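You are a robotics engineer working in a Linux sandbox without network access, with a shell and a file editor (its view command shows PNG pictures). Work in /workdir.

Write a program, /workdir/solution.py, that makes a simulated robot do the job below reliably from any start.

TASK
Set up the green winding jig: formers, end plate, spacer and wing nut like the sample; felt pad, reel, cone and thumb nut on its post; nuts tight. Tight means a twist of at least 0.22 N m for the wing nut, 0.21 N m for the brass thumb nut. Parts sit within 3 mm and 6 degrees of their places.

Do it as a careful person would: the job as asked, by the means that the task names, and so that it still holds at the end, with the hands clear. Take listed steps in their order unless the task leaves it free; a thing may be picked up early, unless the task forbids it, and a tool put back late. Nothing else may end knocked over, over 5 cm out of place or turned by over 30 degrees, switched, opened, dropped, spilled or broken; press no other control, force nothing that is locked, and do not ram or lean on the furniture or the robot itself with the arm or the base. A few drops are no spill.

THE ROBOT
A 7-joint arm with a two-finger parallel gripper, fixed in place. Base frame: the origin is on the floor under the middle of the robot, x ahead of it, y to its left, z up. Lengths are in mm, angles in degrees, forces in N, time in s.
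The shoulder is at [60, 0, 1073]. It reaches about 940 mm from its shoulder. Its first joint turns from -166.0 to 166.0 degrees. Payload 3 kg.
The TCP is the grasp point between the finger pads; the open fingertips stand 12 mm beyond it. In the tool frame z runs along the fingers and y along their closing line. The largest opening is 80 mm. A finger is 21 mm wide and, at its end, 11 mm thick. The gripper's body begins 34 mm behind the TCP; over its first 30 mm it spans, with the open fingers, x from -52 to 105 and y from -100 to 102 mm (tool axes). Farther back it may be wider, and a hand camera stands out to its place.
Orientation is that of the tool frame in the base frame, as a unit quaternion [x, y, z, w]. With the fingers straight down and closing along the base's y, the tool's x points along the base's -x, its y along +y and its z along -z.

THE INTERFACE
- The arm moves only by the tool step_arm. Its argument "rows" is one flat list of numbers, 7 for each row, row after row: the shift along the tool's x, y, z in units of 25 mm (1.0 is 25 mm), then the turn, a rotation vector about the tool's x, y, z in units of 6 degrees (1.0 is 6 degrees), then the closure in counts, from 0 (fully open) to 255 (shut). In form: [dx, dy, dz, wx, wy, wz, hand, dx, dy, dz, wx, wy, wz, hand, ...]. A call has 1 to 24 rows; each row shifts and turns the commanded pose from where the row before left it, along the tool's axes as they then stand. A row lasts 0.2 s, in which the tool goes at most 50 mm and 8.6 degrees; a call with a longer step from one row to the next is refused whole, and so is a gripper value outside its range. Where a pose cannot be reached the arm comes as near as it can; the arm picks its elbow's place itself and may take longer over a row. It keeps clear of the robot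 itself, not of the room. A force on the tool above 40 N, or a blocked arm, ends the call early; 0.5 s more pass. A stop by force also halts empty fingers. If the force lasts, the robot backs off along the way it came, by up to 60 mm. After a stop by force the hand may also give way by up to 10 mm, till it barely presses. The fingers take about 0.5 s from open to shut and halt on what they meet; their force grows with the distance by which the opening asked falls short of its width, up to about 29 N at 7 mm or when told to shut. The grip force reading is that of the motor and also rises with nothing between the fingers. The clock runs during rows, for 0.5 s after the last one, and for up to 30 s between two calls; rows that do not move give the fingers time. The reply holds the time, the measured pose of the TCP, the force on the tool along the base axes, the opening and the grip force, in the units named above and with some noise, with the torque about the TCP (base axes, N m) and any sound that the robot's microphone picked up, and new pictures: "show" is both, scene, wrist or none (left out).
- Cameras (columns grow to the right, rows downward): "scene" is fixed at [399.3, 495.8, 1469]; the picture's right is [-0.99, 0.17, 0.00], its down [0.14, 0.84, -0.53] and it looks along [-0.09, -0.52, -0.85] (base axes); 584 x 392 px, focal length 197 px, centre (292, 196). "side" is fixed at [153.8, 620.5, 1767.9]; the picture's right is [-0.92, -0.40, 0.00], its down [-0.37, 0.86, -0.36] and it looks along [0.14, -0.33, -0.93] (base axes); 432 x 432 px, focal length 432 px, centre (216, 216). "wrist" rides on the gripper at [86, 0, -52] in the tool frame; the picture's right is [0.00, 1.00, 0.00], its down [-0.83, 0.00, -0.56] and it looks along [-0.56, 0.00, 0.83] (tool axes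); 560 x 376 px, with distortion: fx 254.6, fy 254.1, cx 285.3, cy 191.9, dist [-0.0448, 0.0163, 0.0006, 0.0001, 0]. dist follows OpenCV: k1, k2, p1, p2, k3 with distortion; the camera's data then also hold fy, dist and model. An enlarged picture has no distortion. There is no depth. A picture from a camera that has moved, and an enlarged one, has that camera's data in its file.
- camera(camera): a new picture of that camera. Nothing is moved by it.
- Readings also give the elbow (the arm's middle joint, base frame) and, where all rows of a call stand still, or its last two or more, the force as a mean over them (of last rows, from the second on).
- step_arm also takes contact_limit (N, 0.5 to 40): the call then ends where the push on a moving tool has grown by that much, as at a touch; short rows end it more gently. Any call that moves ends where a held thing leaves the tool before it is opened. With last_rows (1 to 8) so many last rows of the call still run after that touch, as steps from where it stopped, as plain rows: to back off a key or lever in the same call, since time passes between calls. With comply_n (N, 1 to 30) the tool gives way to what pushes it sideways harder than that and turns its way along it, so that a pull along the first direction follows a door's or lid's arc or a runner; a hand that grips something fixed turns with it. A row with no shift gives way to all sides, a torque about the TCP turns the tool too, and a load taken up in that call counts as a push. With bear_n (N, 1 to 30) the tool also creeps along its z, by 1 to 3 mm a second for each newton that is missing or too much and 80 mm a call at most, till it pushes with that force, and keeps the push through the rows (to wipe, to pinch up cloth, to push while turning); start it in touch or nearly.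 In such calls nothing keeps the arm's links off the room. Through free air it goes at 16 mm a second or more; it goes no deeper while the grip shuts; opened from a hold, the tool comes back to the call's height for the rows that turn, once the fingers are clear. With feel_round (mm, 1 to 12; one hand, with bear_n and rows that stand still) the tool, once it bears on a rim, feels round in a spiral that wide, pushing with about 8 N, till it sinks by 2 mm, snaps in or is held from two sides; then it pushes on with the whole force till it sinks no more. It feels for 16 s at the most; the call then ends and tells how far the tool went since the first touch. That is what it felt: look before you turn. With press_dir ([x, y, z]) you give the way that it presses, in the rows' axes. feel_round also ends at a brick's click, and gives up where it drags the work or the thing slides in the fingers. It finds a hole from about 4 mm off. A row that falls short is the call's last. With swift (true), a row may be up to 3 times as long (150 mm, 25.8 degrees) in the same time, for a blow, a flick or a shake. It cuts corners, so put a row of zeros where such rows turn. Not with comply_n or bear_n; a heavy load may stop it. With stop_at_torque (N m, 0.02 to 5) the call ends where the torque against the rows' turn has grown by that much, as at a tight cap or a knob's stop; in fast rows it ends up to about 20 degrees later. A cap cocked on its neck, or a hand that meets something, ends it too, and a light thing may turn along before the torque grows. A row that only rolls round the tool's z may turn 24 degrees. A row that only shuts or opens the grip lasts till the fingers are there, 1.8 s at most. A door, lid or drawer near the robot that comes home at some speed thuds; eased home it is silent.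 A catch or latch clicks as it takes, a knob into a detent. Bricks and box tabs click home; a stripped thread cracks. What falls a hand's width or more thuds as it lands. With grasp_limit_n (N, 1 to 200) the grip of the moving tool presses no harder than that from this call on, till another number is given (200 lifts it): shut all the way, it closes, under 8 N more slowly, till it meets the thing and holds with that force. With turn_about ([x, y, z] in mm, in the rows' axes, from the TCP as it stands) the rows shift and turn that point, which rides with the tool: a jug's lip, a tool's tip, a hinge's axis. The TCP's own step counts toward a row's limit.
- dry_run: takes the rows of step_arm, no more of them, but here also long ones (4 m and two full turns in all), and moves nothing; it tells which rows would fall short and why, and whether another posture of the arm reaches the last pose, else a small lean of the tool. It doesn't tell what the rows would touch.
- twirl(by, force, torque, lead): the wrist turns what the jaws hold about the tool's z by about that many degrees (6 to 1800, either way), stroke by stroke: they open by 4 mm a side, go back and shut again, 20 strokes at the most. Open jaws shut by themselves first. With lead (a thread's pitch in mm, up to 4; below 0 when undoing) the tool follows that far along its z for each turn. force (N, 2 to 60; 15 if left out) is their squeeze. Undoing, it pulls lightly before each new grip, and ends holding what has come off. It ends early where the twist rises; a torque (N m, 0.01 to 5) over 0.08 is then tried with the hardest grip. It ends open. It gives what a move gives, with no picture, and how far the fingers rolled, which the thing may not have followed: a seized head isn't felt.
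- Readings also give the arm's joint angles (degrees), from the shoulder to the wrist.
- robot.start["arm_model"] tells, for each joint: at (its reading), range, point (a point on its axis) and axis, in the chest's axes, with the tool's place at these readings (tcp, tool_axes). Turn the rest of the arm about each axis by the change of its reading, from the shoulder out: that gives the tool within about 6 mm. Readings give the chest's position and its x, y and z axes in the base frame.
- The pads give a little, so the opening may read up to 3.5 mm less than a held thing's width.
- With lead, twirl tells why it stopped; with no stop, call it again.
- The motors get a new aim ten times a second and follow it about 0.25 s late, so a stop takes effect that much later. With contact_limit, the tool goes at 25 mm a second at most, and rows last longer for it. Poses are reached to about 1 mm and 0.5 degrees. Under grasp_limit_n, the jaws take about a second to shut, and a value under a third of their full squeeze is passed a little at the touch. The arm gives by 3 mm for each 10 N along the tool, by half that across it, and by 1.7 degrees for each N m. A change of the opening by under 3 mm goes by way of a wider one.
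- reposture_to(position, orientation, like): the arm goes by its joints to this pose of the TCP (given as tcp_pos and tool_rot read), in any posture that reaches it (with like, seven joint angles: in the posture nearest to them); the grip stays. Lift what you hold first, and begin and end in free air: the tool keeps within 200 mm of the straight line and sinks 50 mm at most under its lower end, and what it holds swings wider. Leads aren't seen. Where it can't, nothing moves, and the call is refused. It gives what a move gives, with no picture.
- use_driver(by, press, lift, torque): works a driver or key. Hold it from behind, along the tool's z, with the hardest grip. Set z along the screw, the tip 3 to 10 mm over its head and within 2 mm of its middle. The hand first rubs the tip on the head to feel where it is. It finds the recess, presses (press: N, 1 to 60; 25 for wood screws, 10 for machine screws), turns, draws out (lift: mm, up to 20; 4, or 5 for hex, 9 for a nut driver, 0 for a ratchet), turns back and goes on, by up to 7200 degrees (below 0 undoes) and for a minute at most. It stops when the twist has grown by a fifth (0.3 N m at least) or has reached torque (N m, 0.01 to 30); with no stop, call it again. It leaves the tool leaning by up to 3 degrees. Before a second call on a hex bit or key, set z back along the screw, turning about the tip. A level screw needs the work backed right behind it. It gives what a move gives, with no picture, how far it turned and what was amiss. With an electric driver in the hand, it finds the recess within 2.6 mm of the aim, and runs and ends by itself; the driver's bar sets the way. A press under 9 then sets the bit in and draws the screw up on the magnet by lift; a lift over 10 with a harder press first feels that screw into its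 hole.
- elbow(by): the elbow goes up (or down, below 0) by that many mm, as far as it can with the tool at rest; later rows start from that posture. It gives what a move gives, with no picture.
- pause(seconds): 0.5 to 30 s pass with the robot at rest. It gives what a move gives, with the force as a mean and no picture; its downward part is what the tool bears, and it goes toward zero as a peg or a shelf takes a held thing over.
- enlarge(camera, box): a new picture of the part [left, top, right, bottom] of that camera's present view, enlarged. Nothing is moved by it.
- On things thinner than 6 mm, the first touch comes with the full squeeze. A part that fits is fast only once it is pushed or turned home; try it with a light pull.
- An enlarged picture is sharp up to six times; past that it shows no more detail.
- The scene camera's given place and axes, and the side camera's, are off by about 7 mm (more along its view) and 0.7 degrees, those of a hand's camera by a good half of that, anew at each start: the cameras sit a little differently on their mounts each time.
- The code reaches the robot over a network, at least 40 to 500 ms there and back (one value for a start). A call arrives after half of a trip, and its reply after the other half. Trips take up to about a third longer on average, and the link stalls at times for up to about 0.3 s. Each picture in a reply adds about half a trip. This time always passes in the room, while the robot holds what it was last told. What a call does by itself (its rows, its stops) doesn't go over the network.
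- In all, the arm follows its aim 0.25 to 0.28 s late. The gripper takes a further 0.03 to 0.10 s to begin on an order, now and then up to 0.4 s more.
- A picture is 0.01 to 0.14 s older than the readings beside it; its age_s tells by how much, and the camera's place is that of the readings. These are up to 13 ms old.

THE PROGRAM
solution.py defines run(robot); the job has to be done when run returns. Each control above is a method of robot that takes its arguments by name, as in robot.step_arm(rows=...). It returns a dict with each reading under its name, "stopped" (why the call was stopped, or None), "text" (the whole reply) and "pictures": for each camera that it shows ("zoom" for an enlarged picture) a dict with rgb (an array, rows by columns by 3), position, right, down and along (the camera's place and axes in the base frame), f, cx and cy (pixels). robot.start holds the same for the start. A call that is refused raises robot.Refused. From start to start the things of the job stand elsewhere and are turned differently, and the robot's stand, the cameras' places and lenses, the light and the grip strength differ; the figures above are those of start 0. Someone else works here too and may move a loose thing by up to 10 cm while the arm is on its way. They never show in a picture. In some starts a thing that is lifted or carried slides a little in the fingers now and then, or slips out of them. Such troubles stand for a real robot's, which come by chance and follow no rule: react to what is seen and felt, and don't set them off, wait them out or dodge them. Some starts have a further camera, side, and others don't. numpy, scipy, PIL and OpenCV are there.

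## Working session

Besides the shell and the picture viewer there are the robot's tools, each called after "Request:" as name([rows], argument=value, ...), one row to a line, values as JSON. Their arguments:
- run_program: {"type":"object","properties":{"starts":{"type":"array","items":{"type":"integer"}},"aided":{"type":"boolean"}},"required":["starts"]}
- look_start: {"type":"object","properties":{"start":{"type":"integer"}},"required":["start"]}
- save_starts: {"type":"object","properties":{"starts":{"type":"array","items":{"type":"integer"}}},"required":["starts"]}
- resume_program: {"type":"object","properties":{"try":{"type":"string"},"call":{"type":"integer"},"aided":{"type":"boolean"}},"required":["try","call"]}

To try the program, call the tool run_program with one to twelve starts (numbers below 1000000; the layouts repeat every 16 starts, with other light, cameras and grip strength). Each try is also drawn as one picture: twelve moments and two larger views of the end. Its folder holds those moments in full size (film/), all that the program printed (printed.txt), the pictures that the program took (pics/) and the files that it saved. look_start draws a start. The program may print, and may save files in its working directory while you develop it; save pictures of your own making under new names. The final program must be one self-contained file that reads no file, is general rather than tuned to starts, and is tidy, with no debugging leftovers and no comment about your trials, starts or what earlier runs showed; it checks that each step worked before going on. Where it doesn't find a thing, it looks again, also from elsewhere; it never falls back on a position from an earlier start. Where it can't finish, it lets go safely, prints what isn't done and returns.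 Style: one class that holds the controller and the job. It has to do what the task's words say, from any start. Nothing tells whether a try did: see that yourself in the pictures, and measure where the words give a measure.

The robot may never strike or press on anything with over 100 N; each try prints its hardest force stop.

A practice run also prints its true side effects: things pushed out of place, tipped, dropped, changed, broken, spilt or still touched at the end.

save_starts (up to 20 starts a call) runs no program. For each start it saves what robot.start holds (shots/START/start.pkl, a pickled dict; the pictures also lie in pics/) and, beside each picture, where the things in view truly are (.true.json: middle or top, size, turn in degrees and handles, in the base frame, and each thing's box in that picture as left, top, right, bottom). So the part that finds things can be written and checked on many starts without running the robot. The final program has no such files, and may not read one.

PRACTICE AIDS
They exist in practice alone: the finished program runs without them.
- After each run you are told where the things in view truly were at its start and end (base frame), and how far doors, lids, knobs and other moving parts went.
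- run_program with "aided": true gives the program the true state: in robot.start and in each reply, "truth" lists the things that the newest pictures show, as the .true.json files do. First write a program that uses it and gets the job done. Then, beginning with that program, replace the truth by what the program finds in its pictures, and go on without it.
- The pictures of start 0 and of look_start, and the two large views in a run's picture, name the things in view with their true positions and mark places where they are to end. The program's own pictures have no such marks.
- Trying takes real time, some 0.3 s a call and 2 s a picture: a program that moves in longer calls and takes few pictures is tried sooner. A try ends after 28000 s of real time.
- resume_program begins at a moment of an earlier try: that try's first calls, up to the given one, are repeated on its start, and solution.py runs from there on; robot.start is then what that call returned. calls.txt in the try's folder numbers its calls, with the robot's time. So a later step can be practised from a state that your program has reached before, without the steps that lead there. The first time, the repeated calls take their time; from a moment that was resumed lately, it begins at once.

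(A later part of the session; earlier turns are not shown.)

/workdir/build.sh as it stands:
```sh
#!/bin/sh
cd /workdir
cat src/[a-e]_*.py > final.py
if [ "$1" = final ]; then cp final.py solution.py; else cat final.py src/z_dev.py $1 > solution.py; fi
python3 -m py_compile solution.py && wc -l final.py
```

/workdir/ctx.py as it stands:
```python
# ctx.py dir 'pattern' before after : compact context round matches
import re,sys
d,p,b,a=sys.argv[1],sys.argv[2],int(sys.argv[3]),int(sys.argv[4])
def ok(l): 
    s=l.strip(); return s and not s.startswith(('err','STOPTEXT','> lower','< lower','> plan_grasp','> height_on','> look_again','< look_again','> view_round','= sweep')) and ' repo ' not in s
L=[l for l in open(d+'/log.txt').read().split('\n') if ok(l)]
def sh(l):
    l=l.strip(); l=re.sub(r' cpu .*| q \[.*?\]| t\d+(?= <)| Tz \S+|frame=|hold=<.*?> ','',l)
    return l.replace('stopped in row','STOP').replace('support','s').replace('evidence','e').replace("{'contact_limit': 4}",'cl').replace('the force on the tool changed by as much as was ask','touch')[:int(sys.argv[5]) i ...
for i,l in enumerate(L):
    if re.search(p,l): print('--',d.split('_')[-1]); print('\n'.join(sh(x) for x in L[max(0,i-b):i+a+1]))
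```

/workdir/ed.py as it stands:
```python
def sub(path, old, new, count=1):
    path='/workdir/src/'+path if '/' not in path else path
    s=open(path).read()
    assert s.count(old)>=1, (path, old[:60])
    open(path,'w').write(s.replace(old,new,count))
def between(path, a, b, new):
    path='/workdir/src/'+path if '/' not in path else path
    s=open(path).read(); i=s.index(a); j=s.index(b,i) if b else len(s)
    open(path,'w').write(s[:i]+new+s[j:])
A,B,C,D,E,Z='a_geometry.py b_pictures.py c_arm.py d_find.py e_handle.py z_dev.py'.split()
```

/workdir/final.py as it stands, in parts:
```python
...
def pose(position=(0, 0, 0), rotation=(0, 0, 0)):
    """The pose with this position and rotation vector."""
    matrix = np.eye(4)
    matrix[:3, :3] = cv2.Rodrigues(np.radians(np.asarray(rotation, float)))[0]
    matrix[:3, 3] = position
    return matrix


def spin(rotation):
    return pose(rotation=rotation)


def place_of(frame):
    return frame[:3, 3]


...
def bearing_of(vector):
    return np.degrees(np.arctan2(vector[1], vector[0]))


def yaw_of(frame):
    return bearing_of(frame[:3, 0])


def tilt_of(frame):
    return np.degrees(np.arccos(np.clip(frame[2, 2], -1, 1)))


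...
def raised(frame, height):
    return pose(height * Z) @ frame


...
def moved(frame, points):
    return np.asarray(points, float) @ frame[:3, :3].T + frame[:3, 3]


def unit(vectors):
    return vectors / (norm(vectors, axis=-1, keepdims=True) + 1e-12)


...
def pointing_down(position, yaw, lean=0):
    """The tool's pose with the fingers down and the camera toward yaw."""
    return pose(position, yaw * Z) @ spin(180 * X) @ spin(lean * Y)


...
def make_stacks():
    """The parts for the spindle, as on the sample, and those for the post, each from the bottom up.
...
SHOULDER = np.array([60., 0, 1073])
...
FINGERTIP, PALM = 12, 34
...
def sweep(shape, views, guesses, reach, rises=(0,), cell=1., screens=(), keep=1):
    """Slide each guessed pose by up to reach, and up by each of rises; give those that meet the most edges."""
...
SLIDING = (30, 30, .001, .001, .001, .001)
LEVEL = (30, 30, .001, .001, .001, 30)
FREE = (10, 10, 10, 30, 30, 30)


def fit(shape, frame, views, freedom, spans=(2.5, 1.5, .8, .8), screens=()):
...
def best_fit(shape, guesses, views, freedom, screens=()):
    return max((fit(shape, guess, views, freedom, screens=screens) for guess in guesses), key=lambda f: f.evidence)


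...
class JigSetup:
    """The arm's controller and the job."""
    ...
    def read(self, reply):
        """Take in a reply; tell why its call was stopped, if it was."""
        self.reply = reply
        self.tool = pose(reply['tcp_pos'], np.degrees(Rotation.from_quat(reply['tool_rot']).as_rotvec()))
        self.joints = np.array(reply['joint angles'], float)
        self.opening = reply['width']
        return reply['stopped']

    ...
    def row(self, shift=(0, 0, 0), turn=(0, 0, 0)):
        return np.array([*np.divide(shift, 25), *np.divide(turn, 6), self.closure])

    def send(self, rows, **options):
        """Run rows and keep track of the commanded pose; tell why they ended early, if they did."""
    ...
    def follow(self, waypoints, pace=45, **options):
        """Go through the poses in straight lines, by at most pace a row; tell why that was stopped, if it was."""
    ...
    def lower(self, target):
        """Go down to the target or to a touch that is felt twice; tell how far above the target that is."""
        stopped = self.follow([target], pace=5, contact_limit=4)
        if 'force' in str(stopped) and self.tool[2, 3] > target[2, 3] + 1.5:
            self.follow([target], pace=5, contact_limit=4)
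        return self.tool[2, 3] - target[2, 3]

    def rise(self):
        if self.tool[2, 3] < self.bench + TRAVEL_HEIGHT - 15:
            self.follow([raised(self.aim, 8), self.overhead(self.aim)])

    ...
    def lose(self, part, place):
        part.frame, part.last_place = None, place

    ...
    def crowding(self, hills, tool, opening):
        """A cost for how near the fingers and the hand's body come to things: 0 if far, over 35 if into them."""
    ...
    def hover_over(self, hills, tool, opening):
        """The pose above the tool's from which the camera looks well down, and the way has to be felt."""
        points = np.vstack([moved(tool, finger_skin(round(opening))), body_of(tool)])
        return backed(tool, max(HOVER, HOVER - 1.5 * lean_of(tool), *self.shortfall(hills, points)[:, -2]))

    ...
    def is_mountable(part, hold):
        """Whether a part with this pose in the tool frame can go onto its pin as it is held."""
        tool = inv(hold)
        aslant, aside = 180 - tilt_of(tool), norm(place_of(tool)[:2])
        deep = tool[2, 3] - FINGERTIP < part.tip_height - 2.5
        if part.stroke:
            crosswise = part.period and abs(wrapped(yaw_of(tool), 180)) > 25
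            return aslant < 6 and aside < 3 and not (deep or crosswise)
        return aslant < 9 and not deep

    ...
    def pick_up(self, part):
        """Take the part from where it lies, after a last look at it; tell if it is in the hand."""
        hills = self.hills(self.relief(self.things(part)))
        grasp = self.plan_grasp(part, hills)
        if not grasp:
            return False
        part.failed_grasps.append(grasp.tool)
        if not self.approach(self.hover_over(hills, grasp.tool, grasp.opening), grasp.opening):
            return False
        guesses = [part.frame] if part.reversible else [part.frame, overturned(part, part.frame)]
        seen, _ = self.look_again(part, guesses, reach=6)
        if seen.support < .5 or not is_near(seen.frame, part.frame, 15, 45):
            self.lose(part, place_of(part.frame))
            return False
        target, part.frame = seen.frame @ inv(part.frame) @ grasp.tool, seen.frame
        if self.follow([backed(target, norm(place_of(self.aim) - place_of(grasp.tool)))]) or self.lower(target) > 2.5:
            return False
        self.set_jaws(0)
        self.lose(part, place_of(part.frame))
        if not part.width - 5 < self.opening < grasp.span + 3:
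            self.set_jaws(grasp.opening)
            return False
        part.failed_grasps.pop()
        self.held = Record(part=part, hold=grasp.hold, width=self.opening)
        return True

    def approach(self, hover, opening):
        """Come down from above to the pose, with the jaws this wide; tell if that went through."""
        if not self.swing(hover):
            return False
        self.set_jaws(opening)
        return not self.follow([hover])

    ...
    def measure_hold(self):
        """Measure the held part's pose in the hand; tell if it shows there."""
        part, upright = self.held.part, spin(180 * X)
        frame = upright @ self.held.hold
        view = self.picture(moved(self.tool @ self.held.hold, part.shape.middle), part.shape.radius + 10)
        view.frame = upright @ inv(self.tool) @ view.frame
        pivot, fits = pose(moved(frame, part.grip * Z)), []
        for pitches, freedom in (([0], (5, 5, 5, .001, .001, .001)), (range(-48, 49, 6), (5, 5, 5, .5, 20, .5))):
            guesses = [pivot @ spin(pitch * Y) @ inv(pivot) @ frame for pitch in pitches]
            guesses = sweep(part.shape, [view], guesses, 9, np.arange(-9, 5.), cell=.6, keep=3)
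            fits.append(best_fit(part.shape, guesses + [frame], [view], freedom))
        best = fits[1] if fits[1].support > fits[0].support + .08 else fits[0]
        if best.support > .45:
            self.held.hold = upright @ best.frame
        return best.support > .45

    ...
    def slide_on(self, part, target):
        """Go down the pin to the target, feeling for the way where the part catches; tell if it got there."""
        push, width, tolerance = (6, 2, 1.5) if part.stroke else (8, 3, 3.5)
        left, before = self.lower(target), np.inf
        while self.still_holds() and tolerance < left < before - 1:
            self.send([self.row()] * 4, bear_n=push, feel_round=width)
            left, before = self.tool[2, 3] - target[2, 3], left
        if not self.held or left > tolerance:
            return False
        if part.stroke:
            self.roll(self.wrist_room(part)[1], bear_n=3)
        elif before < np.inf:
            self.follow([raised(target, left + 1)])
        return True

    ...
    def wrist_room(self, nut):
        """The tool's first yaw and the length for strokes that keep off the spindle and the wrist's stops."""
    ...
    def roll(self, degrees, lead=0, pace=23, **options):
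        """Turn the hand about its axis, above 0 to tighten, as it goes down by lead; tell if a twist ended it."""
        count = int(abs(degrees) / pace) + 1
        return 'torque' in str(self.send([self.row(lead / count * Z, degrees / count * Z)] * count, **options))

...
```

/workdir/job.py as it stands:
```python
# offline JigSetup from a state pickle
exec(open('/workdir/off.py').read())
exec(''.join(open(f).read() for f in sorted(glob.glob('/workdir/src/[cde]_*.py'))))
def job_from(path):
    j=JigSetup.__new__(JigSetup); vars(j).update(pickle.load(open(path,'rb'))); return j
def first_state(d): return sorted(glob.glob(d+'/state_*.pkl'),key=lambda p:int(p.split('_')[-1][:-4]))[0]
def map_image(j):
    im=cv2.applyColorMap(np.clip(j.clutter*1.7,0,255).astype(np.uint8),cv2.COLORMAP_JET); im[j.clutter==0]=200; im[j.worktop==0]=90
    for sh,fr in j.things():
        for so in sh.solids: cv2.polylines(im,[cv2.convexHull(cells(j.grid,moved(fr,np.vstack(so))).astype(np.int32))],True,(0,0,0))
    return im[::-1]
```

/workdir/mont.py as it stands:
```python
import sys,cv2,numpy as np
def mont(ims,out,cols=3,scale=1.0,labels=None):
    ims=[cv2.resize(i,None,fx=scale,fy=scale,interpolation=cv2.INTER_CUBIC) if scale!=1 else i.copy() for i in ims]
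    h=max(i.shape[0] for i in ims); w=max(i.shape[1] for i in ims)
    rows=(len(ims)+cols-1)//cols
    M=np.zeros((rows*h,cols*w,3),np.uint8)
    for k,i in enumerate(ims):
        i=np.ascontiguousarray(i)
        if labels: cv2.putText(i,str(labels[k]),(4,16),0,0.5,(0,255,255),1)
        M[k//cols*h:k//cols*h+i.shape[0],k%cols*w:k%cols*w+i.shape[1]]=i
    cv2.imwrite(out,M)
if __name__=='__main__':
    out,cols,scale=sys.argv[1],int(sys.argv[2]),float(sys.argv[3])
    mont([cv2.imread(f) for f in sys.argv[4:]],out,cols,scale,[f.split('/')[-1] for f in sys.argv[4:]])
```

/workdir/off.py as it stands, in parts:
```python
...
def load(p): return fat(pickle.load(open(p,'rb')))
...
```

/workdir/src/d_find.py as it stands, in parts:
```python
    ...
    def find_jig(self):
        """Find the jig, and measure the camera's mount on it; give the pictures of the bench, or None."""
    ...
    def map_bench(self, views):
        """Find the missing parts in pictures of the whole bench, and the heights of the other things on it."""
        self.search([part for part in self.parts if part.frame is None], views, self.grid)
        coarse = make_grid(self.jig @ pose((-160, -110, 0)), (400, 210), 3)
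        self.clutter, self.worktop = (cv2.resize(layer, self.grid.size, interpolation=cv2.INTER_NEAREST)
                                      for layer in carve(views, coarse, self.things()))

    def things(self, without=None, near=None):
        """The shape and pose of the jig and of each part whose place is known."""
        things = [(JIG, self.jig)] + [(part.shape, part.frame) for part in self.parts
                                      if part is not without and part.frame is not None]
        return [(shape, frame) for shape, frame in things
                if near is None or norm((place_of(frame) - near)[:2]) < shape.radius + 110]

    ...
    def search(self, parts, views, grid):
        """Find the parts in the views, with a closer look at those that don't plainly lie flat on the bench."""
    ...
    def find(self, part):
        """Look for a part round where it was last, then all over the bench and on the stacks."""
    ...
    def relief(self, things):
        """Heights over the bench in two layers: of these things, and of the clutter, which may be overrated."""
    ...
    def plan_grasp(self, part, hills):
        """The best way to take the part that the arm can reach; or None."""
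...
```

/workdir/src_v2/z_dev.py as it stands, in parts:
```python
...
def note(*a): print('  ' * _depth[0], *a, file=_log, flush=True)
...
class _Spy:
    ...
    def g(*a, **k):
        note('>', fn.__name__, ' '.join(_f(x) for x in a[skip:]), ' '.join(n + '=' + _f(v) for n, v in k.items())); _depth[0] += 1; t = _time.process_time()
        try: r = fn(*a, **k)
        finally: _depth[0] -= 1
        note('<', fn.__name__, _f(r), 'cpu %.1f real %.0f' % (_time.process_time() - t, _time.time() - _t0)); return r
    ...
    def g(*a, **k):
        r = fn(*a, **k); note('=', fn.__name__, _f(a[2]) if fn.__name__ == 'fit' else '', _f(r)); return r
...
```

```bash
cd /workdir && awk '/> install wing nut/,/< install/' runs/041_start120/log.txt | grep -v '= fit \[view[0-9]* view' > tmp/d/log.txt; python3 ctx.py tmp/d '> measure_hold' 0 50 170 | grep -v -E 'has_colour|view_from|route|yaw_for|< view_round' | head -70; cat vv.py
```

```text
-- tmp/d
> measure_hold
= fit [view62] {<-2.1 -0.5 -16.3 y-0.0 t0.0> s=0.70 e=55.71}
= fit [view62] {<0.1 -0.4 -14.5 y-0.0 t0.0> s=0.69 e=53.96}
= fit [view62] {<-4.1 -0.3 -17.6 y-0.7 t3.1> s=0.71 e=57.23}
= fit [view62] {<0.8 2.8 -18.3 y0.1 t43.8> s=0.49 e=23.77}
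= fit [view62] {<-1.6 -0.3 -15.9 y-0.6 t0.7> s=0.71 e=57.05}
= fit [view62] {<1.0 -0.3 -14.0 y-0.4 t0.7> s=0.71 e=56.95}
< measure_hold True
#223 step 2  <340.1 499.4 931.1 y40.5 t0.3> F [0.0, 0.1, 0.6] w 15.2 33.1
> slide_on wing nut <340.1 498.4 921.9 y40.7 t0.0>
#224 step 2 cl <339.2 499.4 923.1 y40.5 t0.3> F [-0.4, 0.2, 1.1] w 14.8 32.7 STOP 2: touche
#225 step 8 {'bear_n': 3} <340.0 499.1 923.4 y-139.8 t0.3> F [0.6, -0.2, 2.3] w 14.8 32.7
< slide_on True
< put_on_pin True
#226 step 1  <339.9 499.2 922.0 y-139.1 t0.4> F [-0.2, 0.1, 0.3] w 29.3 0.1
> look_at_pin wing nut
#227 step 4  <338.9 499.7 967.7 y-139.1 t0.3> F [0.8, -0.2, 0.0] w 29.3 0.1
= fit [view63] {<336.7 494.6 898.2 y-73.8 t0.0> s=0.33 e=-4.53}
= fit [view63] {<335.7 496.0 898.2 y134.1 t0.0> s=0.33 e=-3.15}
< look_at_pin None
> find wing nut
> examine_stacks wing nut [[largest former large former small former smallest former end plate spacer wing nut]]
> examine wing nut [338.9, 496.7, 882.2] 34
#229 step 2  <340.2 500.3 1004.4 y-139.1 t0.0> F [-0.3, 0.0, -0.1] w 29.3 0.2
= fit [view64] {<346.3 495.6 760.2 y-97.5 t0.0> s=0.00 e=0.00}
= fit [view65] {<346.3 495.6 760.2 y-97.5 t0.0> s=0.00 e=0.00}
= fit [view66] {<346.3 495.6 760.2 y-97.5 t0.0> s=0.00 e=0.00}
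< examine False
> examine wing nut [338.9, 496.7, 772.2] 60
= fit [view67] {<320.6 451.6 834.8 y166.4 t108.3> s=0.88 e=30.88}
= fit [view68] {<320.6 451.6 834.8 y166.4 t108.3> s=0.45 e=10.20}
= fit [view69] {<320.6 451.6 834.8 y166.4 t108.3> s=0.42 e=8.26}
< examine False
< examine_stacks None
#242 step 1  <272.5 379.1 1005.6 y60.7 t39.9> F [0.8, 0.6, -0.1] w 80.0 0.0
> search [wing nut] [view70 view71 view72 view73] {matrix=<158.9 316.7 760.2 y0.0 t0.0> size=[240 240] cell=1.50}
> examine wing nut [451.4, 616.7, 760.2]
= fit [view74] {<449.7 617.2 760.2 y44.5 t0.0> s=0.80 e=94.35}
= fit [view75] {<449.7 617.2 760.2 y44.5 t0.0> s=0.82 e=99.17}
= fit [view76] {<449.7 617.2 760.2 y44.5 t0.0> s=0.87 e=103.95}
< examine True
< search None
< find True
< height_on_pin None
> pick_up wing nut
-- tmp/d
> measure_hold
= fit [view78] {<-0.9 0.2 -13.3 y0.0 t0.0> s=0.83 e=76.19}
= fit [view78] {<-0.9 0.2 -13.4 y0.0 t0.0> s=0.83 e=75.70}
= fit [view78] {<-0.6 0.1 -13.2 y0.6 t0.4> s=0.87 e=81.53}
= fit [view78] {<-0.3 0.1 -13.0 y0.6 t0.5> s=0.88 e=83.24}
= fit [view78] {<-4.5 0.3 -15.6 y1.2 t4.0> s=0.78 e=68.41}
= fit [view78] {<-1.2 0.1 -13.6 y0.6 t0.5> s=0.86 e=80.66}
< measure_hold True
#266 step 2  <337.5 497.5 927.7 y40.9 t0.2> F [0.8, -0.1, -0.8] w 15.2 32.7
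> slide_on wing nut <339.6 497.1 919.0 y40.7 t0.0>
#267 step 2 cl <339.4 497.6 918.9 y40.9 t0.2> F [2.2, 1.5, -1.5] w 15.2 33.5 STOP 2: touche
#268 step 8 {'bear_n': 3} <336.6 495.3 918.1 y-139.1 t0.3> F [-6.6, -6.5, 2.9] w 15.2 32.3
< slide_on True
< put_on_pin True
#269 step 1  <336.7 495.2 918.1 y-139.1 t0.4> F [-1.0, -1.4, 0.2] w 29.3 0.0
> look_at_pin wing nut
#270 step 4  <339.4 497.1 965.0 y-139.1 t0.4> F [-0.3, 0.7, 0.3] w 29.3 0.0
= fit [view79] {<337.8 495.8 906.2 y-138.9 t0.0> s=0.87 e=95.38}
= fit [view79] {<338.3 497.4 904.2 y-144.3 t0.0> s=0.62 e=49.99}
< height_on_pin 6.19
< look_at_pin None
< height_on_pin 6.19
> run_down wing nut 6.19
# vv.py dir:n dir:n ... -> tmp/vv.png   (dir like 025_0)
exec(open('/workdir/off.py').read())
ims=[]; d=None
for a in sys.argv[1:]:
    if ':' in a: d,a=a.split(':'); d='/workdir/runs/'+d.replace('_','_start')
    if a.endswith('.png'): im=cv2.imread(d+'/'+a)
    else: im=draw(load('%s/v%03d.pkl'%(d,int(a)))['view'],[])
    im=cv2.resize(im,(int(im.shape[1]*300/im.shape[0]),300),interpolation=cv2.INTER_AREA)
    cv2.putText(im,d.split('start')[-1]+':'+a,(4,18),0,.6,(0,255,255),2); ims.append(im)
W=max(i.shape[1] for i in ims); C=3 if len(ims)!=4 and len(ims)!=8 else (2 if len(ims)==4 else 4)
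ims=[np.pad(i,((0,0),(0,W-i.shape[1]),(0,0))) for i in ims]
while len(ims)%C: ims.append(0*ims[0])
cv2.imwrite('/workdir/tmp/vv.png',np.vstack([np.hstack(ims[i:i+C]) for i in range(0,len(ims),C)]))
```

```bash
cd /workdir && cat off.py | head -30; cat > mh.py <<'EOF'
# measure_hold offline: level-fixed fit against the free one
exec(open('/workdir/job.py').read())
import re
parts={p.name:p for s in make_stacks() for p in s}
for d in sys.argv[1:]:
    L=open(d+'/log.txt').read().split('\n'); out=[]
    for i,l in enumerate(L):
        m=re.search(r'> pick_up (.*?) *$',l)
        if m: name=m[1]
        m=re.search(r'< plan_grasp \{tool=<(\S+) (\S+) (\S+) .*hold=<(\S+) (\S+) (\S+) y(\S+) t(\S+)>',l)
        if m: g=[float(x) for x in m.groups()]
        if '< pick_up True' in l:
            zt=float(re.search(r'<\S+ \S+ (\S+) y',L[i-2])[1]); first=True
        if '> measure_hold' in l and first and g[7]<.5:
            first=False
            n=int(re.search(r'view(\d+)',' '.join(L[i:i+5]))[1]); k=load('%s/v%03d.pkl'%(d,n)); v=k['view']; part=parts[name]
            up=spin(180*X); v.frame=up@inv(k['tool'])@v.frame
            frame=pose((g[3],-g[4],-g[5]-(zt-g[2])),-g[6]*Z)
            a=best_fit(part.shape,sweep(part.shape,[v],[frame],9,cell=.6)+[frame],[v],SLIDING)
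            b=best_fit(part.shape,sweep(part.shape,[v],[frame],9,np.arange(-9,5.),cell=.6)+[frame],[v],(5,5,5,.001,.001,.001))
            da,db=place_of(a.frame)-place_of(frame),place_of(b.frame)-place_of(frame)
            out.append('%-6s a %4.1f s%.2f | b %4.1f %4.1f s%+.2f'%(name[:6],da[0],a.support,db[0],db[2],b.support-a.support))
    print(d[-8:]); 
    for j in range(0,len(out),3): print('   ','   '.join(out[j:j+3]))
EOF
python3 mh.py runs/041_start11[679] runs/041_start12[0167] runs/040_start11[2-5]
```

```text
import os; os.environ['OMP_NUM_THREADS']='1'
import pickle, glob, sys, time
for _f in sorted(glob.glob('/workdir/src/[ab]_*.py')): exec(open(_f).read())
from mont import mont
def fat(o):
    if isinstance(o, dict) and 'VIEW' in o:
        rgb=o['rgb'].astype(np.float32)
        return Record(rgb=rgb, tone=cv2.GaussianBlur(16*np.sqrt(rgb+8),(0,0),.7), lens=o['lens'], frame=o['frame'], clear=o['clear'].astype(np.float32))
    if isinstance(o, dict): return {k: fat(v) for k,v in o.items()}
    if isinstance(o, list): return [fat(v) for v in o]
    return o
def load(p): return fat(pickle.load(open(p,'rb')))
def rundir(s): return '/workdir/runs/%s_start%d'%('022' if s<8 else '023', s)
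def draw(view, items, scale=1, mount=np.eye(4), screens=()):
    im=np.ascontiguousarray(np.clip(view.rgb,0,255).astype(np.uint8)[:,:,::-1])
    if scale!=1: im=cv2.resize(im,None,fx=scale,fy=scale,interpolation=cv2.INTER_CUBIC)
    cam=view.frame@mount
    for shape,frame,*c in items:
        p,_=outline(shape,frame,place_of(cam),screens)
        for u in (pixels(view.lens,cam,moved(frame,p))+.5)*scale-.5:
            if np.abs(u).max()<5000: cv2.circle(im,tuple(int(round(k*16)) for k in u),8,c[0] if c else (0,0,255),-1,cv2.LINE_AA,4)
    return im
def fm(o): return '<%.1f %.1f %.1f y%.2f t%.2f>'%(*o[:3,3],yaw_of(o),tilt_of(o))
np.set_printoptions(precision=2,suppress=True,linewidth=160)
NAMES={'spacer':'aluminium spacer','felt pad':'red felt pad','reel':'copper reel','cone':'black cone','thumb nut':'brass thumb nut'}
def survey(s):
    S=load(rundir(s)+'/survey.pkl'); j,m=pickle.load(open('/workdir/tmp/cal%d.pkl'%s,'rb'))
    for v in S['views']+S['pins']+sum(S['close'].values(),[]): v.frame=v.frame@inv(S['mount'])@m
    S['jig']=pose(place_of(j),yaw_of(j)*Z); S['mount']=m
    return Record(**S)
start116
    larges a -0.7 s0.70 | b -0.8 -0.4 s+0.03   large  a  0.3 s0.66 | b  0.5  0.6 s+0.08   small  a -9.9 s0.75 | b -10.1 -0.2 s+0.01
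    smalle a -0.9 s0.80 | b -0.8  0.2 s+0.00   end pl a -0.6 s0.84 | b -0.6  0.0 s-0.00   spacer a  4.0 s0.65 | b  0.7 -2.3 s+0.32
    wing n a  0.0 s0.80 | b  0.8  0.5 s+0.00   felt p a -1.1 s0.86 | b -0.4  0.7 s+0.05   reel   a  0.5 s0.67 | b -0.0 -1.0 s+0.17
    cone   a -0.8 s0.90 | b -0.0  0.6 s+0.04   thumb  a -0.2 s0.91 | b  0.1  0.2 s+0.00
start117
    larges a  2.1 s0.75 | b  2.0 -0.2 s+0.01   large  a  0.5 s0.76 | b  0.7  0.2 s+0.00   small  a  0.9 s0.78 | b  0.8 -0.1 s+0.00
    smalle a -1.4 s0.81 | b -1.6 -0.2 s+0.02   end pl a  1.6 s0.78 | b  1.0 -0.7 s+0.12   spacer a  0.0 s0.85 | b  1.0  0.7 s+0.05
    wing n a -0.3 s0.90 | b  0.4  0.4 s-0.00   felt p a  0.6 s0.88 | b  1.0  0.4 s+0.02   reel   a  0.3 s0.81 | b  0.2 -0.1 s+0.01
    cone   a  1.1 s0.97 | b  1.4  0.2 s+0.01   thumb  a  0.6 s0.94 | b  0.5 -0.0 s+0.00
start119
    larges a -0.3 s0.75 | b -0.2  0.2 s+0.02   large  a  0.4 s0.71 | b  0.7  0.5 s+0.05   small  a -0.6 s0.79 | b -0.5  0.1 s+0.00
    smalle a -0.4 s0.80 | b -0.4  0.1 s+0.00   end pl a -0.4 s0.79 | b -0.6 -0.3 s+0.01   spacer a -1.6 s0.92 | b -0.8  0.5 s+0.04
    wing n a -2.6 s0.63 | b -14.8 -7.6 s-0.03   wing n a -2.7 s0.86 | b -3.3 -0.4 s-0.00   wing n a -1.7 s0.88 | b -3.1 -0.9 s-0.01
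    wing n a -1.8 s0.86 | b -2.8 -0.7 s+0.00   felt p a -1.9 s0.71 | b -0.6  1.3 s+0.20   reel   a -0.1 s0.72 | b -0.5 -0.8 s+0.14
    cone   a -0.7 s0.94 | b  0.0  0.5 s+0.04   thumb  a -1.3 s0.93 | b -1.5 -0.1 s+0.00
start120
    larges a  0.1 s0.76 | b -0.0 -0.3 s+0.03   large  a -1.3 s0.70 | b -1.6 -0.6 s+0.08   small  a -1.4 s0.77 | b -1.6 -0.4 s+0.01
    smalle a -0.2 s0.78 | b -0.5 -0.6 s+0.03   end pl a -1.2 s0.80 | b -1.7 -0.7 s+0.11   spacer a -0.2 s0.94 | b -0.5 -0.2 s+0.00
    wing n a  1.8 s0.68 | b -2.3 -3.0 s+0.03   wing n a -0.7 s0.83 | b -1.0 -0.2 s+0.01   felt p a -1.6 s0.87 | b -1.1  0.5 s+0.02
    reel   a  0.3 s0.77 | b  0.0 -0.5 s+0.05   cone   a -1.6 s0.93 | b -1.4  0.1 s+0.00   thumb  a  1.5 s0.95 | b  1.0 -0.4 s+0.01
start121
    larges a  0.3 s0.76 | b  0.2 -0.3 s+0.02   large  a -1.0 s0.54 | b -2.4 -3.7 s+0.20   small  a -0.3 s0.73 | b -0.7 -0.7 s+0.06
    smalle a -0.9 s0.80 | b -1.0 -0.2 s+0.01   end pl a  0.4 s0.83 | b  0.1 -0.6 s+0.07   spacer a  4.4 s0.69 | b -0.2 -3.0 s+0.20
    wing n a  1.9 s0.82 | b  1.8 -0.1 s+0.00   felt p a -1.8 s0.90 | b -1.4  0.3 s+0.01   reel   a -0.6 s0.81 | b -0.4  0.2 s+0.01
    cone   a -0.1 s0.95 | b  0.1  0.1 s+0.00   thumb  a  1.6 s0.92 | b  2.1  0.4 s+0.01
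start126
    larges a  0.8 s0.73 | b  0.8  0.1 s+0.00   large  a -0.6 s0.71 | b -0.3  0.4 s+0.03   small  a -1.2 s0.76 | b -1.3 -0.2 s+0.00
    smalle a -1.8 s0.73 | b -1.3  0.7 s+0.08   end pl a  0.2 s0.91 | b  0.2  0.1 s+0.01   spacer a -0.4 s0.89 | b  0.9  0.8 s+0.07
    wing n a -2.7 s0.84 | b -2.5  0.1 s+0.00   felt p a -0.3 s0.73 | b  1.1  1.3 s+0.17   reel   a -1.1 s0.77 | b -0.8  0.4 s+0.03
    cone   a -0.3 s0.95 | b  0.3  0.4 s+0.02   thumb  a -0.6 s0.91 | b -0.4  0.1 s+0.00
start127
    larges a -0.1 s0.79 | b -0.1 -0.1 s-0.01   large  a  0.4 s0.79 | b  0.4 -0.3 s-0.00   small  a -2.1 s0.79 | b -1.9  0.4 s+0.01
    smalle a -0.1 s0.73 | b -0.5 -0.7 s+0.09   end pl a  0.3 s0.80 | b -0.2 -0.7 s+0.14   spacer a -1.3 s0.97 | b -1.0  0.2 s+0.00
    wing n a  0.3 s0.87 | b -0.2 -0.4 s-0.00   felt p a -2.1 s0.87 | b -1.3  0.7 s+0.07   reel   a -0.8 s0.73 | b -1.4 -0.9 s+0.08
    cone   a -1.8 s0.98 | b -1.7  0.1 s+0.00   thumb  a -1.4 s0.96 | b -1.6 -0.1 s+0.00
start112
    larges a  0.1 s0.78 | b  0.1 -0.0 s-0.00   large  a -0.7 s0.77 | b -1.0 -0.5 s+0.03   small  a -0.2 s0.77 | b -0.5 -0.4 s+0.03
    smalle a -0.9 s0.80 | b -1.2 -0.3 s+0.02   end pl a -0.8 s0.82 | b -1.3 -0.7 s+0.06   spacer a -1.2 s0.96 | b -1.0  0.1 s-0.00
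    wing n a -1.6 s0.87 | b -1.2  0.3 s-0.00   felt p a  0.0 s0.85 | b  0.7  0.6 s+0.04   reel   a  0.2 s0.76 | b -0.1 -0.2 s+0.02
    cone   a  1.0 s0.97 | b  0.8 -0.1 s+0.00   thumb  a -0.9 s0.96 | b -0.7  0.2 s+0.00
start113
    larges a  0.4 s0.74 | b  0.2 -0.4 s+0.04   large  a  1.5 s0.73 | b  1.3 -0.5 s+0.07   small  a -0.1 s0.75 | b -0.5 -0.5 s+0.05
    smalle a  0.9 s0.75 | b  1.0  0.2 s+0.01   end pl a -1.5 s0.88 | b -1.6 -0.2 s+0.01   spacer a -1.0 s0.93 | b -1.0 -0.0 s-0.00
    wing n a  0.6 s0.87 | b  1.0  0.2 s-0.01   felt p a -0.1 s0.75 | b  1.0  1.2 s+0.14   reel   a -1.3 s0.72 | b -1.7 -0.7 s+0.08
    cone   a -2.0 s0.96 | b -1.6  0.3 s+0.01   thumb  a  0.6 s0.95 | b  0.4 -0.2 s-0.00
start114
    larges a  0.6 s0.74 | b  0.8  0.2 s+0.02   large  a -1.6 s0.76 | b -1.6  0.0 s-0.00   small  a  1.2 s0.78 | b  1.1 -0.2 s+0.01
    smalle a -0.2 s0.81 | b  0.0  0.2 s+0.01   end pl a -2.0 s0.83 | b -1.8  0.2 s+0.01   spacer a -0.3 s0.90 | b -0.3  0.0 s-0.00
    wing n a -2.5 s0.79 | b -1.6  0.6 s+0.01   felt p a -0.0 s0.72 | b  1.9  1.7 s+0.15   reel   a  2.0 s0.75 | b  2.5  0.6 s+0.05
    cone   a -1.9 s0.79 | b -0.4  1.1 s+0.08   thumb  a  0.3 s0.94 | b  0.9  0.5 s+0.01
start115
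    larges a -0.9 s0.77 | b -1.1 -0.3 s+0.03   large  a -0.7 s0.78 | b -0.8 -0.2 s+0.01   small  a -0.3 s0.71 | b -0.6 -0.6 s+0.09
    smalle a -1.2 s0.79 | b -1.4 -0.3 s+0.03   end pl a -0.9 s0.91 | b -1.1 -0.3 s+0.02   spacer a -1.2 s0.93 | b -0.8  0.3 s+0.01
    wing n a  2.0 s0.87 | b  2.1  0.1 s+0.00   felt p a -1.8 s0.84 | b -1.1  0.7 s+0.06   reel   a -1.3 s0.74 | b -1.6 -0.5 s+0.08
    cone   a -1.1 s0.96 | b -1.7 -0.5 s+0.03   thumb  a -0.0 s0.96 | b  0.2  0.2 s+0.01
```

```bash
cd /workdir && cat > tmp/e3.py <<'EOF'
from ed import *
sub(E,"""        if not grasp:
            return False
        part.failed_grasps.append""","""        if not grasp:
            self.draw_nearer(part, hills)
            return False
        part.failed_grasps.append""")
sub(E,"""        self.held = Record(part=part, hold=grasp.hold, width=self.opening)
        return True
""","""        self.held = Record(part=part, hold=inv(raised(target, self.tool[2, 3] - target[2, 3])) @ target @ grasp.hold,
                           width=self.opening)
        return True

    def draw_nearer(self, part, hills):
        \"\"\"Pull a part that no grasp reaches toward the robot, with the shut fingers pressed on its top.\"\"\"
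        top = moved(part.frame, part.shape.points)
        top = top[top[:, 2] > top[:, 2].max() - 1]
        nearest = top[norm(top - SHOULDER, axis=1).argmin()]
        spot = nearest + 8 * unit(top.mean(0) - nearest)
        tools = [pointing_down(spot, bearing_of(spot - SHOULDER), lean) @ pose((10.5, 0, -FINGERTIP))
                 for lean in range(10, 51, 10)]
        tool = min(filter(self.reaches, tools), key=lambda option: self.crowding(hills, option, 0), default=None)
        if tool is not None and self.approach(self.hover_over(hills, tool, 0), 0):
            self.lower(raised(tool, -3))
            pull, down = np.array([-6 * unit((spot - SHOULDER) * (1, 1, 0)), -Z]) @ tool[:3, :3]
            self.send([self.row(pull)] * 12, bear_n=6, press_dir=down.tolist())
            self.rise()
        self.lose(part, place_of(part.frame))
""")
between(E,"        pivot, fits = pose(moved(frame","        if best.support > .45:",'''        pivot, best = pose(moved(frame, part.grip * Z)), None
        for pitches, rises, freedom, lead in (([0], [0], SLIDING, 0), ([0], range(-9, 5), SLIPPING, .04),
                                              (range(-48, 49, 6), range(-9, 5), SWINGING, .08)):
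            guesses = [pivot @ spin(pitch * Y) @ inv(pivot) @ frame for pitch in pitches]
            guesses = sweep(part.shape, [view], guesses, 9, rises, cell=.6, keep=3)
            found = best_fit(part.shape, guesses + [frame], [view], freedom)
            best = found if not best or found.support > best.support + lead else best
''')
sub(E,'''"""Measure the held part's pose in the hand; tell if it shows there."""''','''"""Measure the held part's pose in the hand, with no more of a slip than the picture proves; tell if it shows."""''')
sub(B,"LEVEL = (30, 30, .001, .001, .001, 30)\n","LEVEL = (30, 30, .001, .001, .001, 30)\nSLIPPING = (5, 5, 5, .001, .001, .001)\nSWINGING = (5, 5, 5, .5, 20, .5)\n")
sub(E,"""            self.roll(self.wrist_room(part)[1], bear_n=3)
""","""            axis = pose(place_of(self.held.hold))
            turns = np.linspace(0, self.wrist_room(part)[1], 24)
            self.follow([self.aim @ axis @ spin(turn * Z) @ inv(axis) for turn in turns], bear_n=3)
""")
sub(D,"aside < 3 and not","aside < 5 and not")
EOF
PYTHONPATH=. python3 tmp/e3.py && ./build.sh && awk 'length>120' final.py
```

```text
1445 final.py
        """Measure the held part's pose in the hand, with no more of a slip than the picture proves; tell if it shows."""
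```

Request:
run_program(starts=[124,119])

```text
start 124: the program ran to its end; ended at 799 s after 447 calls; force stops 0; side effects: none; picture: runs/042_start124/film.png
truly, at the start (base frame, mm): largest former middle [427.0, 576.0, 767.0], turned -4.0 degrees; large former middle [316.0, 739.0, 767.0], turned -48.0 degrees; small former middle [532.0, 658.0, 767.0], turned -3.0 degrees; smallest former middle [306.0, 577.0, 767.0], turned -6.0 degrees; end plate middle [199.0, 743.0, 765.0], turned 175.0 degrees; aluminium spacer middle [185.0, 662.0, 768.0], turned -155.0 degrees; red felt pad middle [445.0, 691.0, 764.0], turned 118.0 degrees; copper reel middle [602.0, 535.0, 782.0], turned 12.0 degrees; black cone middle [141.0, 515.0, 768.0], turned 124.0 degrees; wing nut middle [523.0, 532.0, 768.0], turned 132.0 degrees; brass thumb nut middle [80.0, 692.0, 767.0], turned 51.0 degrees; cone holder middle [-120.0, 590.0, 768.0], turned 90.0 degrees; sample former set middle [-215.0, 640.0, 823.0], turned 0.0 degrees
truly, at the end (base frame, mm): largest former middle [-12.0, 590.0, 819.0], turned 0.0 degrees; large former middle [-12.0, 590.0, 834.0], turned 0.0 degrees; small former middle [-12.0, 590.0, 849.0], turned 0.0 degrees; smallest former middle [-12.0, 590.0, 864.0], turned 0.0 degrees; end plate middle [-12.0, 590.0, 876.0], turned 180.0 degrees; aluminium spacer middle [-11.0, 590.0, 889.0], turned -140.0 degrees; red felt pad middle [109.0, 590.0, 784.0], turned -131.0 degrees; copper reel middle [109.0, 590.0, 810.0], turned 60.0 degrees; black cone middle [109.0, 590.0, 834.0], turned 146.0 degrees; wing nut middle [-12.0, 590.0, 906.0], turned 125.0 degrees; brass thumb nut middle [108.0, 590.0, 849.0],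 turned -162.0 degrees; cone holder middle [-120.0, 590.0, 768.0], turned 90.0 degrees; plastic tub middle [160.0, 900.0, 803.0], turned 180.0 degrees; parts tray middle [-50.0, 850.0, 772.0], turned 180.0 degrees; sample former set middle [-215.0, 640.0, 823.0], turned 0.0 degrees
The jig is set up and both nuts are tight.

start 119: the program ran to its end; ended at 646 s after 412 calls; force stops 0; side effects: none; picture: runs/042_start119/film.png
truly, at the start (base frame, mm): largest former middle [181.0, -638.0, 767.0], turned -128.0 degrees; large former middle [367.0, -425.0, 767.0], turned -96.0 degrees; small former middle [98.0, -708.0, 767.0], turned 70.0 degrees; smallest former middle [237.0, -538.0, 767.0], turned 132.0 degrees; end plate middle [553.0, -447.0, 765.0], turned 57.0 degrees; aluminium spacer middle [288.0, -613.0, 768.0], turned 13.0 degrees; red felt pad middle [392.0, -631.0, 764.0], turned -63.0 degrees; copper reel middle [202.0, -770.0, 782.0], turned -140.0 degrees; black cone middle [447.0, -526.0, 768.0], turned 74.0 degrees; wing nut middle [337.0, -678.0, 768.0], turned -3.0 degrees; brass thumb nut middle [571.0, -363.0, 767.0], turned 144.0 degrees
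truly, at the end (base frame, mm): largest former middle [532.0, -303.0, 819.0], turned -135.0 degrees; large former middle [532.0, -303.0, 834.0], turned -135.0 degrees; small former middle [532.0, -303.0, 849.0], turned 45.0 degrees; smallest former middle [532.0, -303.0, 864.0], turned -135.0 degrees; end plate middle [532.0, -303.0, 877.0], turned 44.0 degrees; aluminium spacer middle [532.0, -303.0, 889.0], turned 48.0 degrees; red felt pad middle [446.0, -388.0, 784.0], turned -12.0 degrees; copper reel middle [447.0, -388.0, 810.0], turned -90.0 degrees; black cone middle [447.0, -388.0, 834.0], turned 83.0 degrees; wing nut middle [532.0, -303.0, 906.0], turned 18.0 degrees; brass thumb nut middle [447.0, -387.0, 849.0], turned 23.0 degrees; cone holder middle [608.0, -226.0, 768.0], turned -45.0 degrees; plastic tub middle [629.0, -643.0, 803.0], turned 45.0 degrees; parts tray middle [742.0, -460.0, 772.0], turned 45.0 degrees; sample former set middle [711.0, -194.0, 823.0], turned -135.0 degrees
The jig is set up and both nuts are tight.
```

```bash
cd /workdir; python3 sm.py runs/042_start* | cut -c1-700; python3 ctx.py runs/042_start124 '> draw_nearer' 0 22 170 | grep -v 'fit \['; python3 ctx.py runs/042_start119 "step 24 \{'bear" 3 3 170
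```

```text
start119 survey |clear p(thumbnut) x set_down |largeforme p |largeforme p |smallforme p |smallforme p |endplate p |space p |wingnut p x set_down p run_down |feltpad p |reel p |cone p |thumbnut p run_down ||T wingnut |wingnut |wingnut ||T thumbnut |thumbnut |thumbnut END real 1109 cpu 41
start124 REFUSED REFUSED survey x x |clear |largeforme p |largeforme p |smallforme p x set_down p f |smallforme p f |endplate p |space p f |wingnut p DROP put_on_pin-FAIL x find p f run_down |feltpad p |reel p |cone p f |thumbnut p f run_down ||T wingnut |wingnut |wingnut ||T thumbnut |thumbnut |thumbnut END real 1338 cpu 55
-- start119
#190 step 2  <532.1 -302.3 928.2 y-52.6 t0.1> F [0.1, -0.7, -0.3] w 15.1 37.0
> slide_on wing nut <532.0 -303.1 918.9 y-52.6 t0.0>
#191 step 2 cl <532.0 -302.8 919.0 y-52.5 t0.1> F [-1.1, 0.6, -0.2] w 15.1 37.0 STOP 2: touche
#192 step 24 {'bear_n': 3} <531.5 -302.5 918.3 y126.9 t0.4> F [1.4, -6.6, 1.5] w 15.1 36.7
< slide_on True
< put_on_pin True
#193 step 1  <531.4 -302.6 918.2 y126.9 t0.4> F [1.0, 0.1, 1.0] w 28.9 0.0
-- start119
#298 step 3  <447.8 -389.4 877.2 y-69.0 t0.1> F [0.3, 0.4, -0.7] w 27.8 36.8
> slide_on thumb nut <447.5 -389.0 867.6 y-69.0 t0.0>
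#299 step 2 cl <447.5 -389.2 867.2 y-69.1 t0.2> F [0.2, 0.3, 0.1] w 27.8 36.7 STOP 2: touche
#300 step 24 {'bear_n': 3} <445.3 -387.0 866.8 y159.3 t0.3> F [-0.1, 1.4, 2.9] w 27.8 36.6
< slide_on True
< put_on_pin True
#301 step 1  <445.5 -387.2 865.8 y158.9 t0.3> F [-0.7, 0.0, -0.5] w 41.8 0.1
```

```bash
cd /workdir && python3 - <<'EOF'
from ed import *
sub(E,'''"""Measure the held part's pose in the hand, with no more of a slip than the picture proves; tell if it shows."""''','''"""Measure the held part's pose in the hand, with no more slip than the picture proves; tell if it shows."""''')
EOF
cat > xdraw.py <<'EOF'

def _r(p): return round(norm((place_of(p.frame) - SHOULDER)[:2])), place_of(p.frame).round().tolist(), round(yaw_of(p.frame)), round(tilt_of(p.frame))
def _push(job, part, by):
    spot = moved(part.frame, part.face * Z); out = unit((spot - SHOULDER) * (1, 1, 0)); spot = spot - 12 * out
    tool = pointing_down(spot, bearing_of(out), 45) @ pose((10.5, 0, -FINGERTIP))
    job.approach(raised(tool, 40), 0); job.lower(raised(tool, -3))
    pull, down = np.array([by / 12 * out, -Z]) @ tool[:3, :3]
    job.send([job.row(pull)] * 12, bear_n=6, press_dir=down.tolist()); job.rise()
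    job.lose(part, place_of(part.frame) + by * out); job.find(part)
def run(robot):
    job = JigSetup(_Spy(robot))
    try:
        job.map_bench(job.find_jig())
        far = sorted([p for p in job.parts if p.frame is not None], key=lambda p: -norm((place_of(p.frame) - SHOULDER)[:2]))[:4]
        for part in far:
            a = _r(part)
            if part.name == 'small former':
                _push(job, part, 95); print('pushed', a, _r(part)); a = _r(part)
            hills = job.hills(job.relief(job.things(part)))
            g = job.plan_grasp(part, hills)
            job.draw_nearer(part, hills); job.find(part)
            print(part.name, 'grasp' if g else 'none', a, '->', _r(part))
    except Exception: note(_tb.format_exc()); print(_tb.format_exc()[-600:])
EOF
./build.sh xdraw.py
```

```text
1445 final.py
```

Request:
run_program(starts=[124,114], aided=true)

```text
start 124: the program ran to its end; ended at 215 s after 116 calls; force stops 1, the hardest at 40 N; side effects: none; picture: runs/043_start124/film.png
truly, at the start (base frame, mm): largest former middle [427.0, 576.0, 767.0], turned -4.0 degrees; large former middle [316.0, 739.0, 767.0], turned -48.0 degrees; small former middle [532.0, 658.0, 767.0], turned -3.0 degrees; smallest former middle [306.0, 577.0, 767.0], turned -6.0 degrees; end plate middle [199.0, 743.0, 765.0], turned 175.0 degrees; aluminium spacer middle [185.0, 662.0, 768.0], turned -155.0 degrees; red felt pad middle [445.0, 691.0, 764.0], turned 118.0 degrees; copper reel middle [602.0, 535.0, 782.0], turned 12.0 degrees; black cone middle [141.0, 515.0, 768.0], turned 124.0 degrees; wing nut middle [523.0, 532.0, 768.0], turned 132.0 degrees; brass thumb nut middle [80.0, 692.0, 767.0], turned 51.0 degrees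; cone holder middle [-120.0, 590.0, 768.0], turned 90.0 degrees; sample former set middle [-215.0, 640.0, 823.0], turned 0.0 degrees
truly, at the end (base frame, mm): largest former middle [427.0, 555.0, 767.0], turned -1.0 degrees; large former middle [296.0, 679.0, 767.0], turned -48.0 degrees; small former middle [574.0, 602.0, 767.0], turned 11.0 degrees; smallest former middle [306.0, 577.0, 767.0], turned -6.0 degrees; end plate middle [199.0, 743.0, 765.0], turned 175.0 degrees; aluminium spacer middle [185.0, 662.0, 768.0], turned -155.0 degrees; red felt pad middle [416.0, 634.0, 764.0], turned 118.0 degrees; copper reel middle [593.0, 525.0, 782.0], turned 12.0 degrees; black cone middle [141.0, 515.0, 768.0], turned 124.0 degrees; wing nut middle [523.0, 532.0, 768.0], turned 132.0 degrees; brass thumb nut middle [80.0, 692.0, 767.0], turned 51.0 degrees; oil can middle [541.0, 805.0, 853.0], turned -160.0 degrees; rewound fan stator middle [400.0, 950.0, 837.0], turned -110.0 degrees; rewound fan bottom cover middle [400.0, 950.0, 778.0], turned -110.0 degrees
pushed (811, [533.0, 658.0, 760.0], -92, 0) (825, [602.0, 622.0, 760.0], 91, 0)
small former grasp (825, [602.0, 622.0, 760.0], 91, 0) -> (792, [575.0, 602.0, 760.0], 101, 0)
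felt pad grasp (791, [447.0, 690.0, 760.0], -177, 0) -> (728, [418.0, 633.0, 760.0], 0, 0)
large former grasp (782, [317.0, 739.0, 760.0], -138, 0) -> (719, [297.0, 679.0, 760.0], 42, 0)
reel grasp (762, [603.0, 535.0, 760.0], -180, 0) -> (748, [594.0, 524.0, 760.0], -1, 0)

start 114: the program ran to its end; ended at 232 s after 124 calls; force stops 1, the hardest at 50 N; side effects: none; picture: runs/043_start114/film.png
truly, at the start (base frame, mm): largest former middle [701.0, -307.0, 767.0], turned -93.0 degrees; large former middle [825.0, -70.0, 767.0], turned -59.0 degrees; small former middle [691.0, -468.0, 767.0], turned 180.0 degrees; smallest former middle [689.0, -166.0, 767.0], turned 83.0 degrees; end plate middle [807.0, 100.0, 765.0], turned -162.0 degrees; aluminium spacer middle [697.0, -98.0, 768.0], turned 125.0 degrees; red felt pad middle [773.0, -495.0, 764.0], turned -141.0 degrees; copper reel middle [791.0, -415.0, 782.0], turned -82.0 degrees; black cone middle [844.0, 62.0, 773.0], turned 53.0 degrees; wing nut middle [798.0, -222.0, 768.0], turned 49.0 degrees; brass thumb nut middle [768.0, 186.0, 767.0], turned -114.0 degrees; cone holder middle [690.0, 220.0, 768.0], turned 0.0 degrees
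truly, at the end (base frame, mm): largest former middle [693.0, -283.0, 767.0], turned -95.0 degrees; large former middle [825.0, -70.0, 767.0], turned -59.0 degrees; small former middle [635.0, -428.0, 767.0], turned -180.0 degrees; smallest former middle [689.0, -166.0, 767.0], turned 83.0 degrees; end plate middle [807.0, 100.0, 765.0], turned -162.0 degrees; aluminium spacer middle [697.0, -98.0, 768.0], turned 125.0 degrees; red felt pad middle [773.0, -495.0, 764.0], turned -141.0 degrees; copper reel middle [760.0, -402.0, 782.0], turned -89.0 degrees; black cone middle [844.0, 62.0, 773.0], turned 53.0 degrees; wing nut middle [798.0, -222.0, 768.0], turned 49.0 degrees; brass thumb nut middle [768.0, 186.0, 767.0], turned -114.0 degrees; plastic tub middle [1000.0, -60.0, 803.0], turned 90.0 degrees; parts tray middle [950.0, 150.0, 772.0], turned 90.0 degrees; cone holder middle [690.0, 220.0, 768.0], turned 0.0 degrees; sample former set middle [740.0, 315.0, 823.0], turned -90.0 degrees; rewound fan stator middle [1050.0, -300.0, 837.0], turned 160.0 degrees
felt pad grasp (868, [773.0, -496.0, 760.0], 90, 0) -> (868, [772.0, -496.0, 760.0], 3, 0)
reel grasp (841, [791.0, -415.0, 760.0], 91, 0) -> (716, [686.0, -348.0, 760.0], 0, 0)
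pushed (786, [691.0, -469.0, 760.0], 90, 0) (786, [690.0, -469.0, 760.0], 90, 0)
small former grasp (786, [690.0, -469.0, 760.0], 90, 0) -> (716, [634.0, -428.0, 760.0], 91, 0)
cone grasp (780, [838.0, 66.0, 774.0], 143, 90) -> (780, [837.0, 66.0, 774.0], 143, 90)
```

```bash
cd /workdir; grep -h -B2 -A1 press_dir runs/043_start*/log.txt | grep -v '^ *<' | sed 's/^ *//; s/q \[.*\]//; s/press_dir.*}//' | cut -c1-200
```

```text
STOPTEXT stopped in row 2: the force on the tool changed by as much as was asked; the commanded pose now lies on the row's line, as far along as the tool got
#62 step 12 {'bear_n': 6, ' t119 <719.7 -458.4 788.7 y-35.8 t29.9> F [1.5, 0.3, 5.5] Tz -0.11 w 0.0 30.8   
err [0.8, -0.5, 0.0] [0.7, -0.4, -0.7]
--
err [-0.6, 0.1, 0.3] [-0.0, 0.1, -0.1]
#73 step 12 {'bear_n': 6, ' t145 <712.5 -371.3 809.8 y-29.7 t40.2> F [1.8, -1.2, 6.5] Tz -0.02 w 0.0 28.5   
err [0.5, -0.7, 0.0] [-0.1, -0.1, -0.1]
--
STOPTEXT stopped in row 2: the force on the tool changed by as much as was asked; the commanded pose now lies on the row's line, as far along as the tool got
#85 step 12 {'bear_n': 6, ' t165 <757.2 -518.7 799.8 y-37.3 t44.7> F [-1.6, 1.7, 6.4] Tz 0.16 w 0.2 30.6   
err [-0.6, -0.7, 0.0] [0.6, -0.3, 0.2]
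--
STOPTEXT stopped in row 1: the force on the tool changed by as much as was asked; the commanded pose now lies on the row's line, as far along as the tool got
#97 step 12 {'bear_n': 6, ' t187 <627.1 -408.4 788.1 y-36.0 t10.3> F [1.2, -1.0, 7.0] Tz -0.01 w 0.1 20.1   
err [0.7, -0.8, 0.0] [-0.2, -0.2, -0.1]
--
STOPTEXT stopped in row 14: the arm was blocked; the commanded pose is now the measured one
#108 step 12 {'bear_n': 6, ' t210 <821.3 50.4 801.4 y-0.2 t133.7> F [5.7, -1.7, 1.8] Tz -0.17 w 0.0 0.1  stopped in row 5: the force on the tool passed its limit at 50 N (the  
STOPTEXT stopped in row 5: the force on the tool passed its limit at 50 N (the readings are from after the stop); the commanded pose is now the measured one
--
err [0.2, -0.8, -0.2] [0.1, 0.0, 0.1]
#63 step 12 {'bear_n': 6, ' t106 <552.3 684.8 775.7 y54.2 t45.1> F [-2.8, -6.4, 5.0] Tz -0.04 w 0.0 17.6  stopped in row 8: the force on the tool passed its limit at 40 N (the  
STOPTEXT stopped in row 8: the force on the tool passed its limit at 40 N (the readings are from after the stop); the commanded pose is now the measured one
--
err [0.0, -0.7, 2.3] [0.2, -0.1, 0.2]
#74 step 12 {'bear_n': 6, ' t134 <549.2 547.4 780.5 y48.5 t10.1> F [0.1, -0.3, 0.2] Tz 0.0 w 0.0 17.4   
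err [-0.1, -1.3, 0.0] [0.0, -0.0, 0.2]
--
err [0.1, 0.8, 1.8] [0.1, -0.1, 0.0]
#86 step 12 {'bear_n': 6, ' t159 <414.4 630.4 782.9 y60.9 t40.5> F [1.5, 1.8, 5.8] Tz -0.01 w 0.0 27.2   
err [1.4, 0.1, 0.0] [0.4, -0.4, 0.0]
--
err [-0.6, -0.2, 2.4] [0.1, 0.2, -0.1]
#97 step 12 {'bear_n': 6, ' t182 <279.8 651.1 788.1 y71.4 t10.3> F [0.8, 1.3, 6.9] Tz 0.01 w 0.0 27.8   
err [0.2, 1.3, 0.0] [0.4, 0.1, 0.1]
--
err [-1.0, -0.2, 2.4] [0.0, -0.0, -0.1]
#110 step 12 {'bear_n': 6, ' t205 <542.5 477.2 803.8 y44.6 t10.0> F [0.3, 0.2, 0.4] Tz -0.01 w 0.0 18.8   
err [-0.8, 0.0, 0.0] [0.0, -0.0, -0.1]
```

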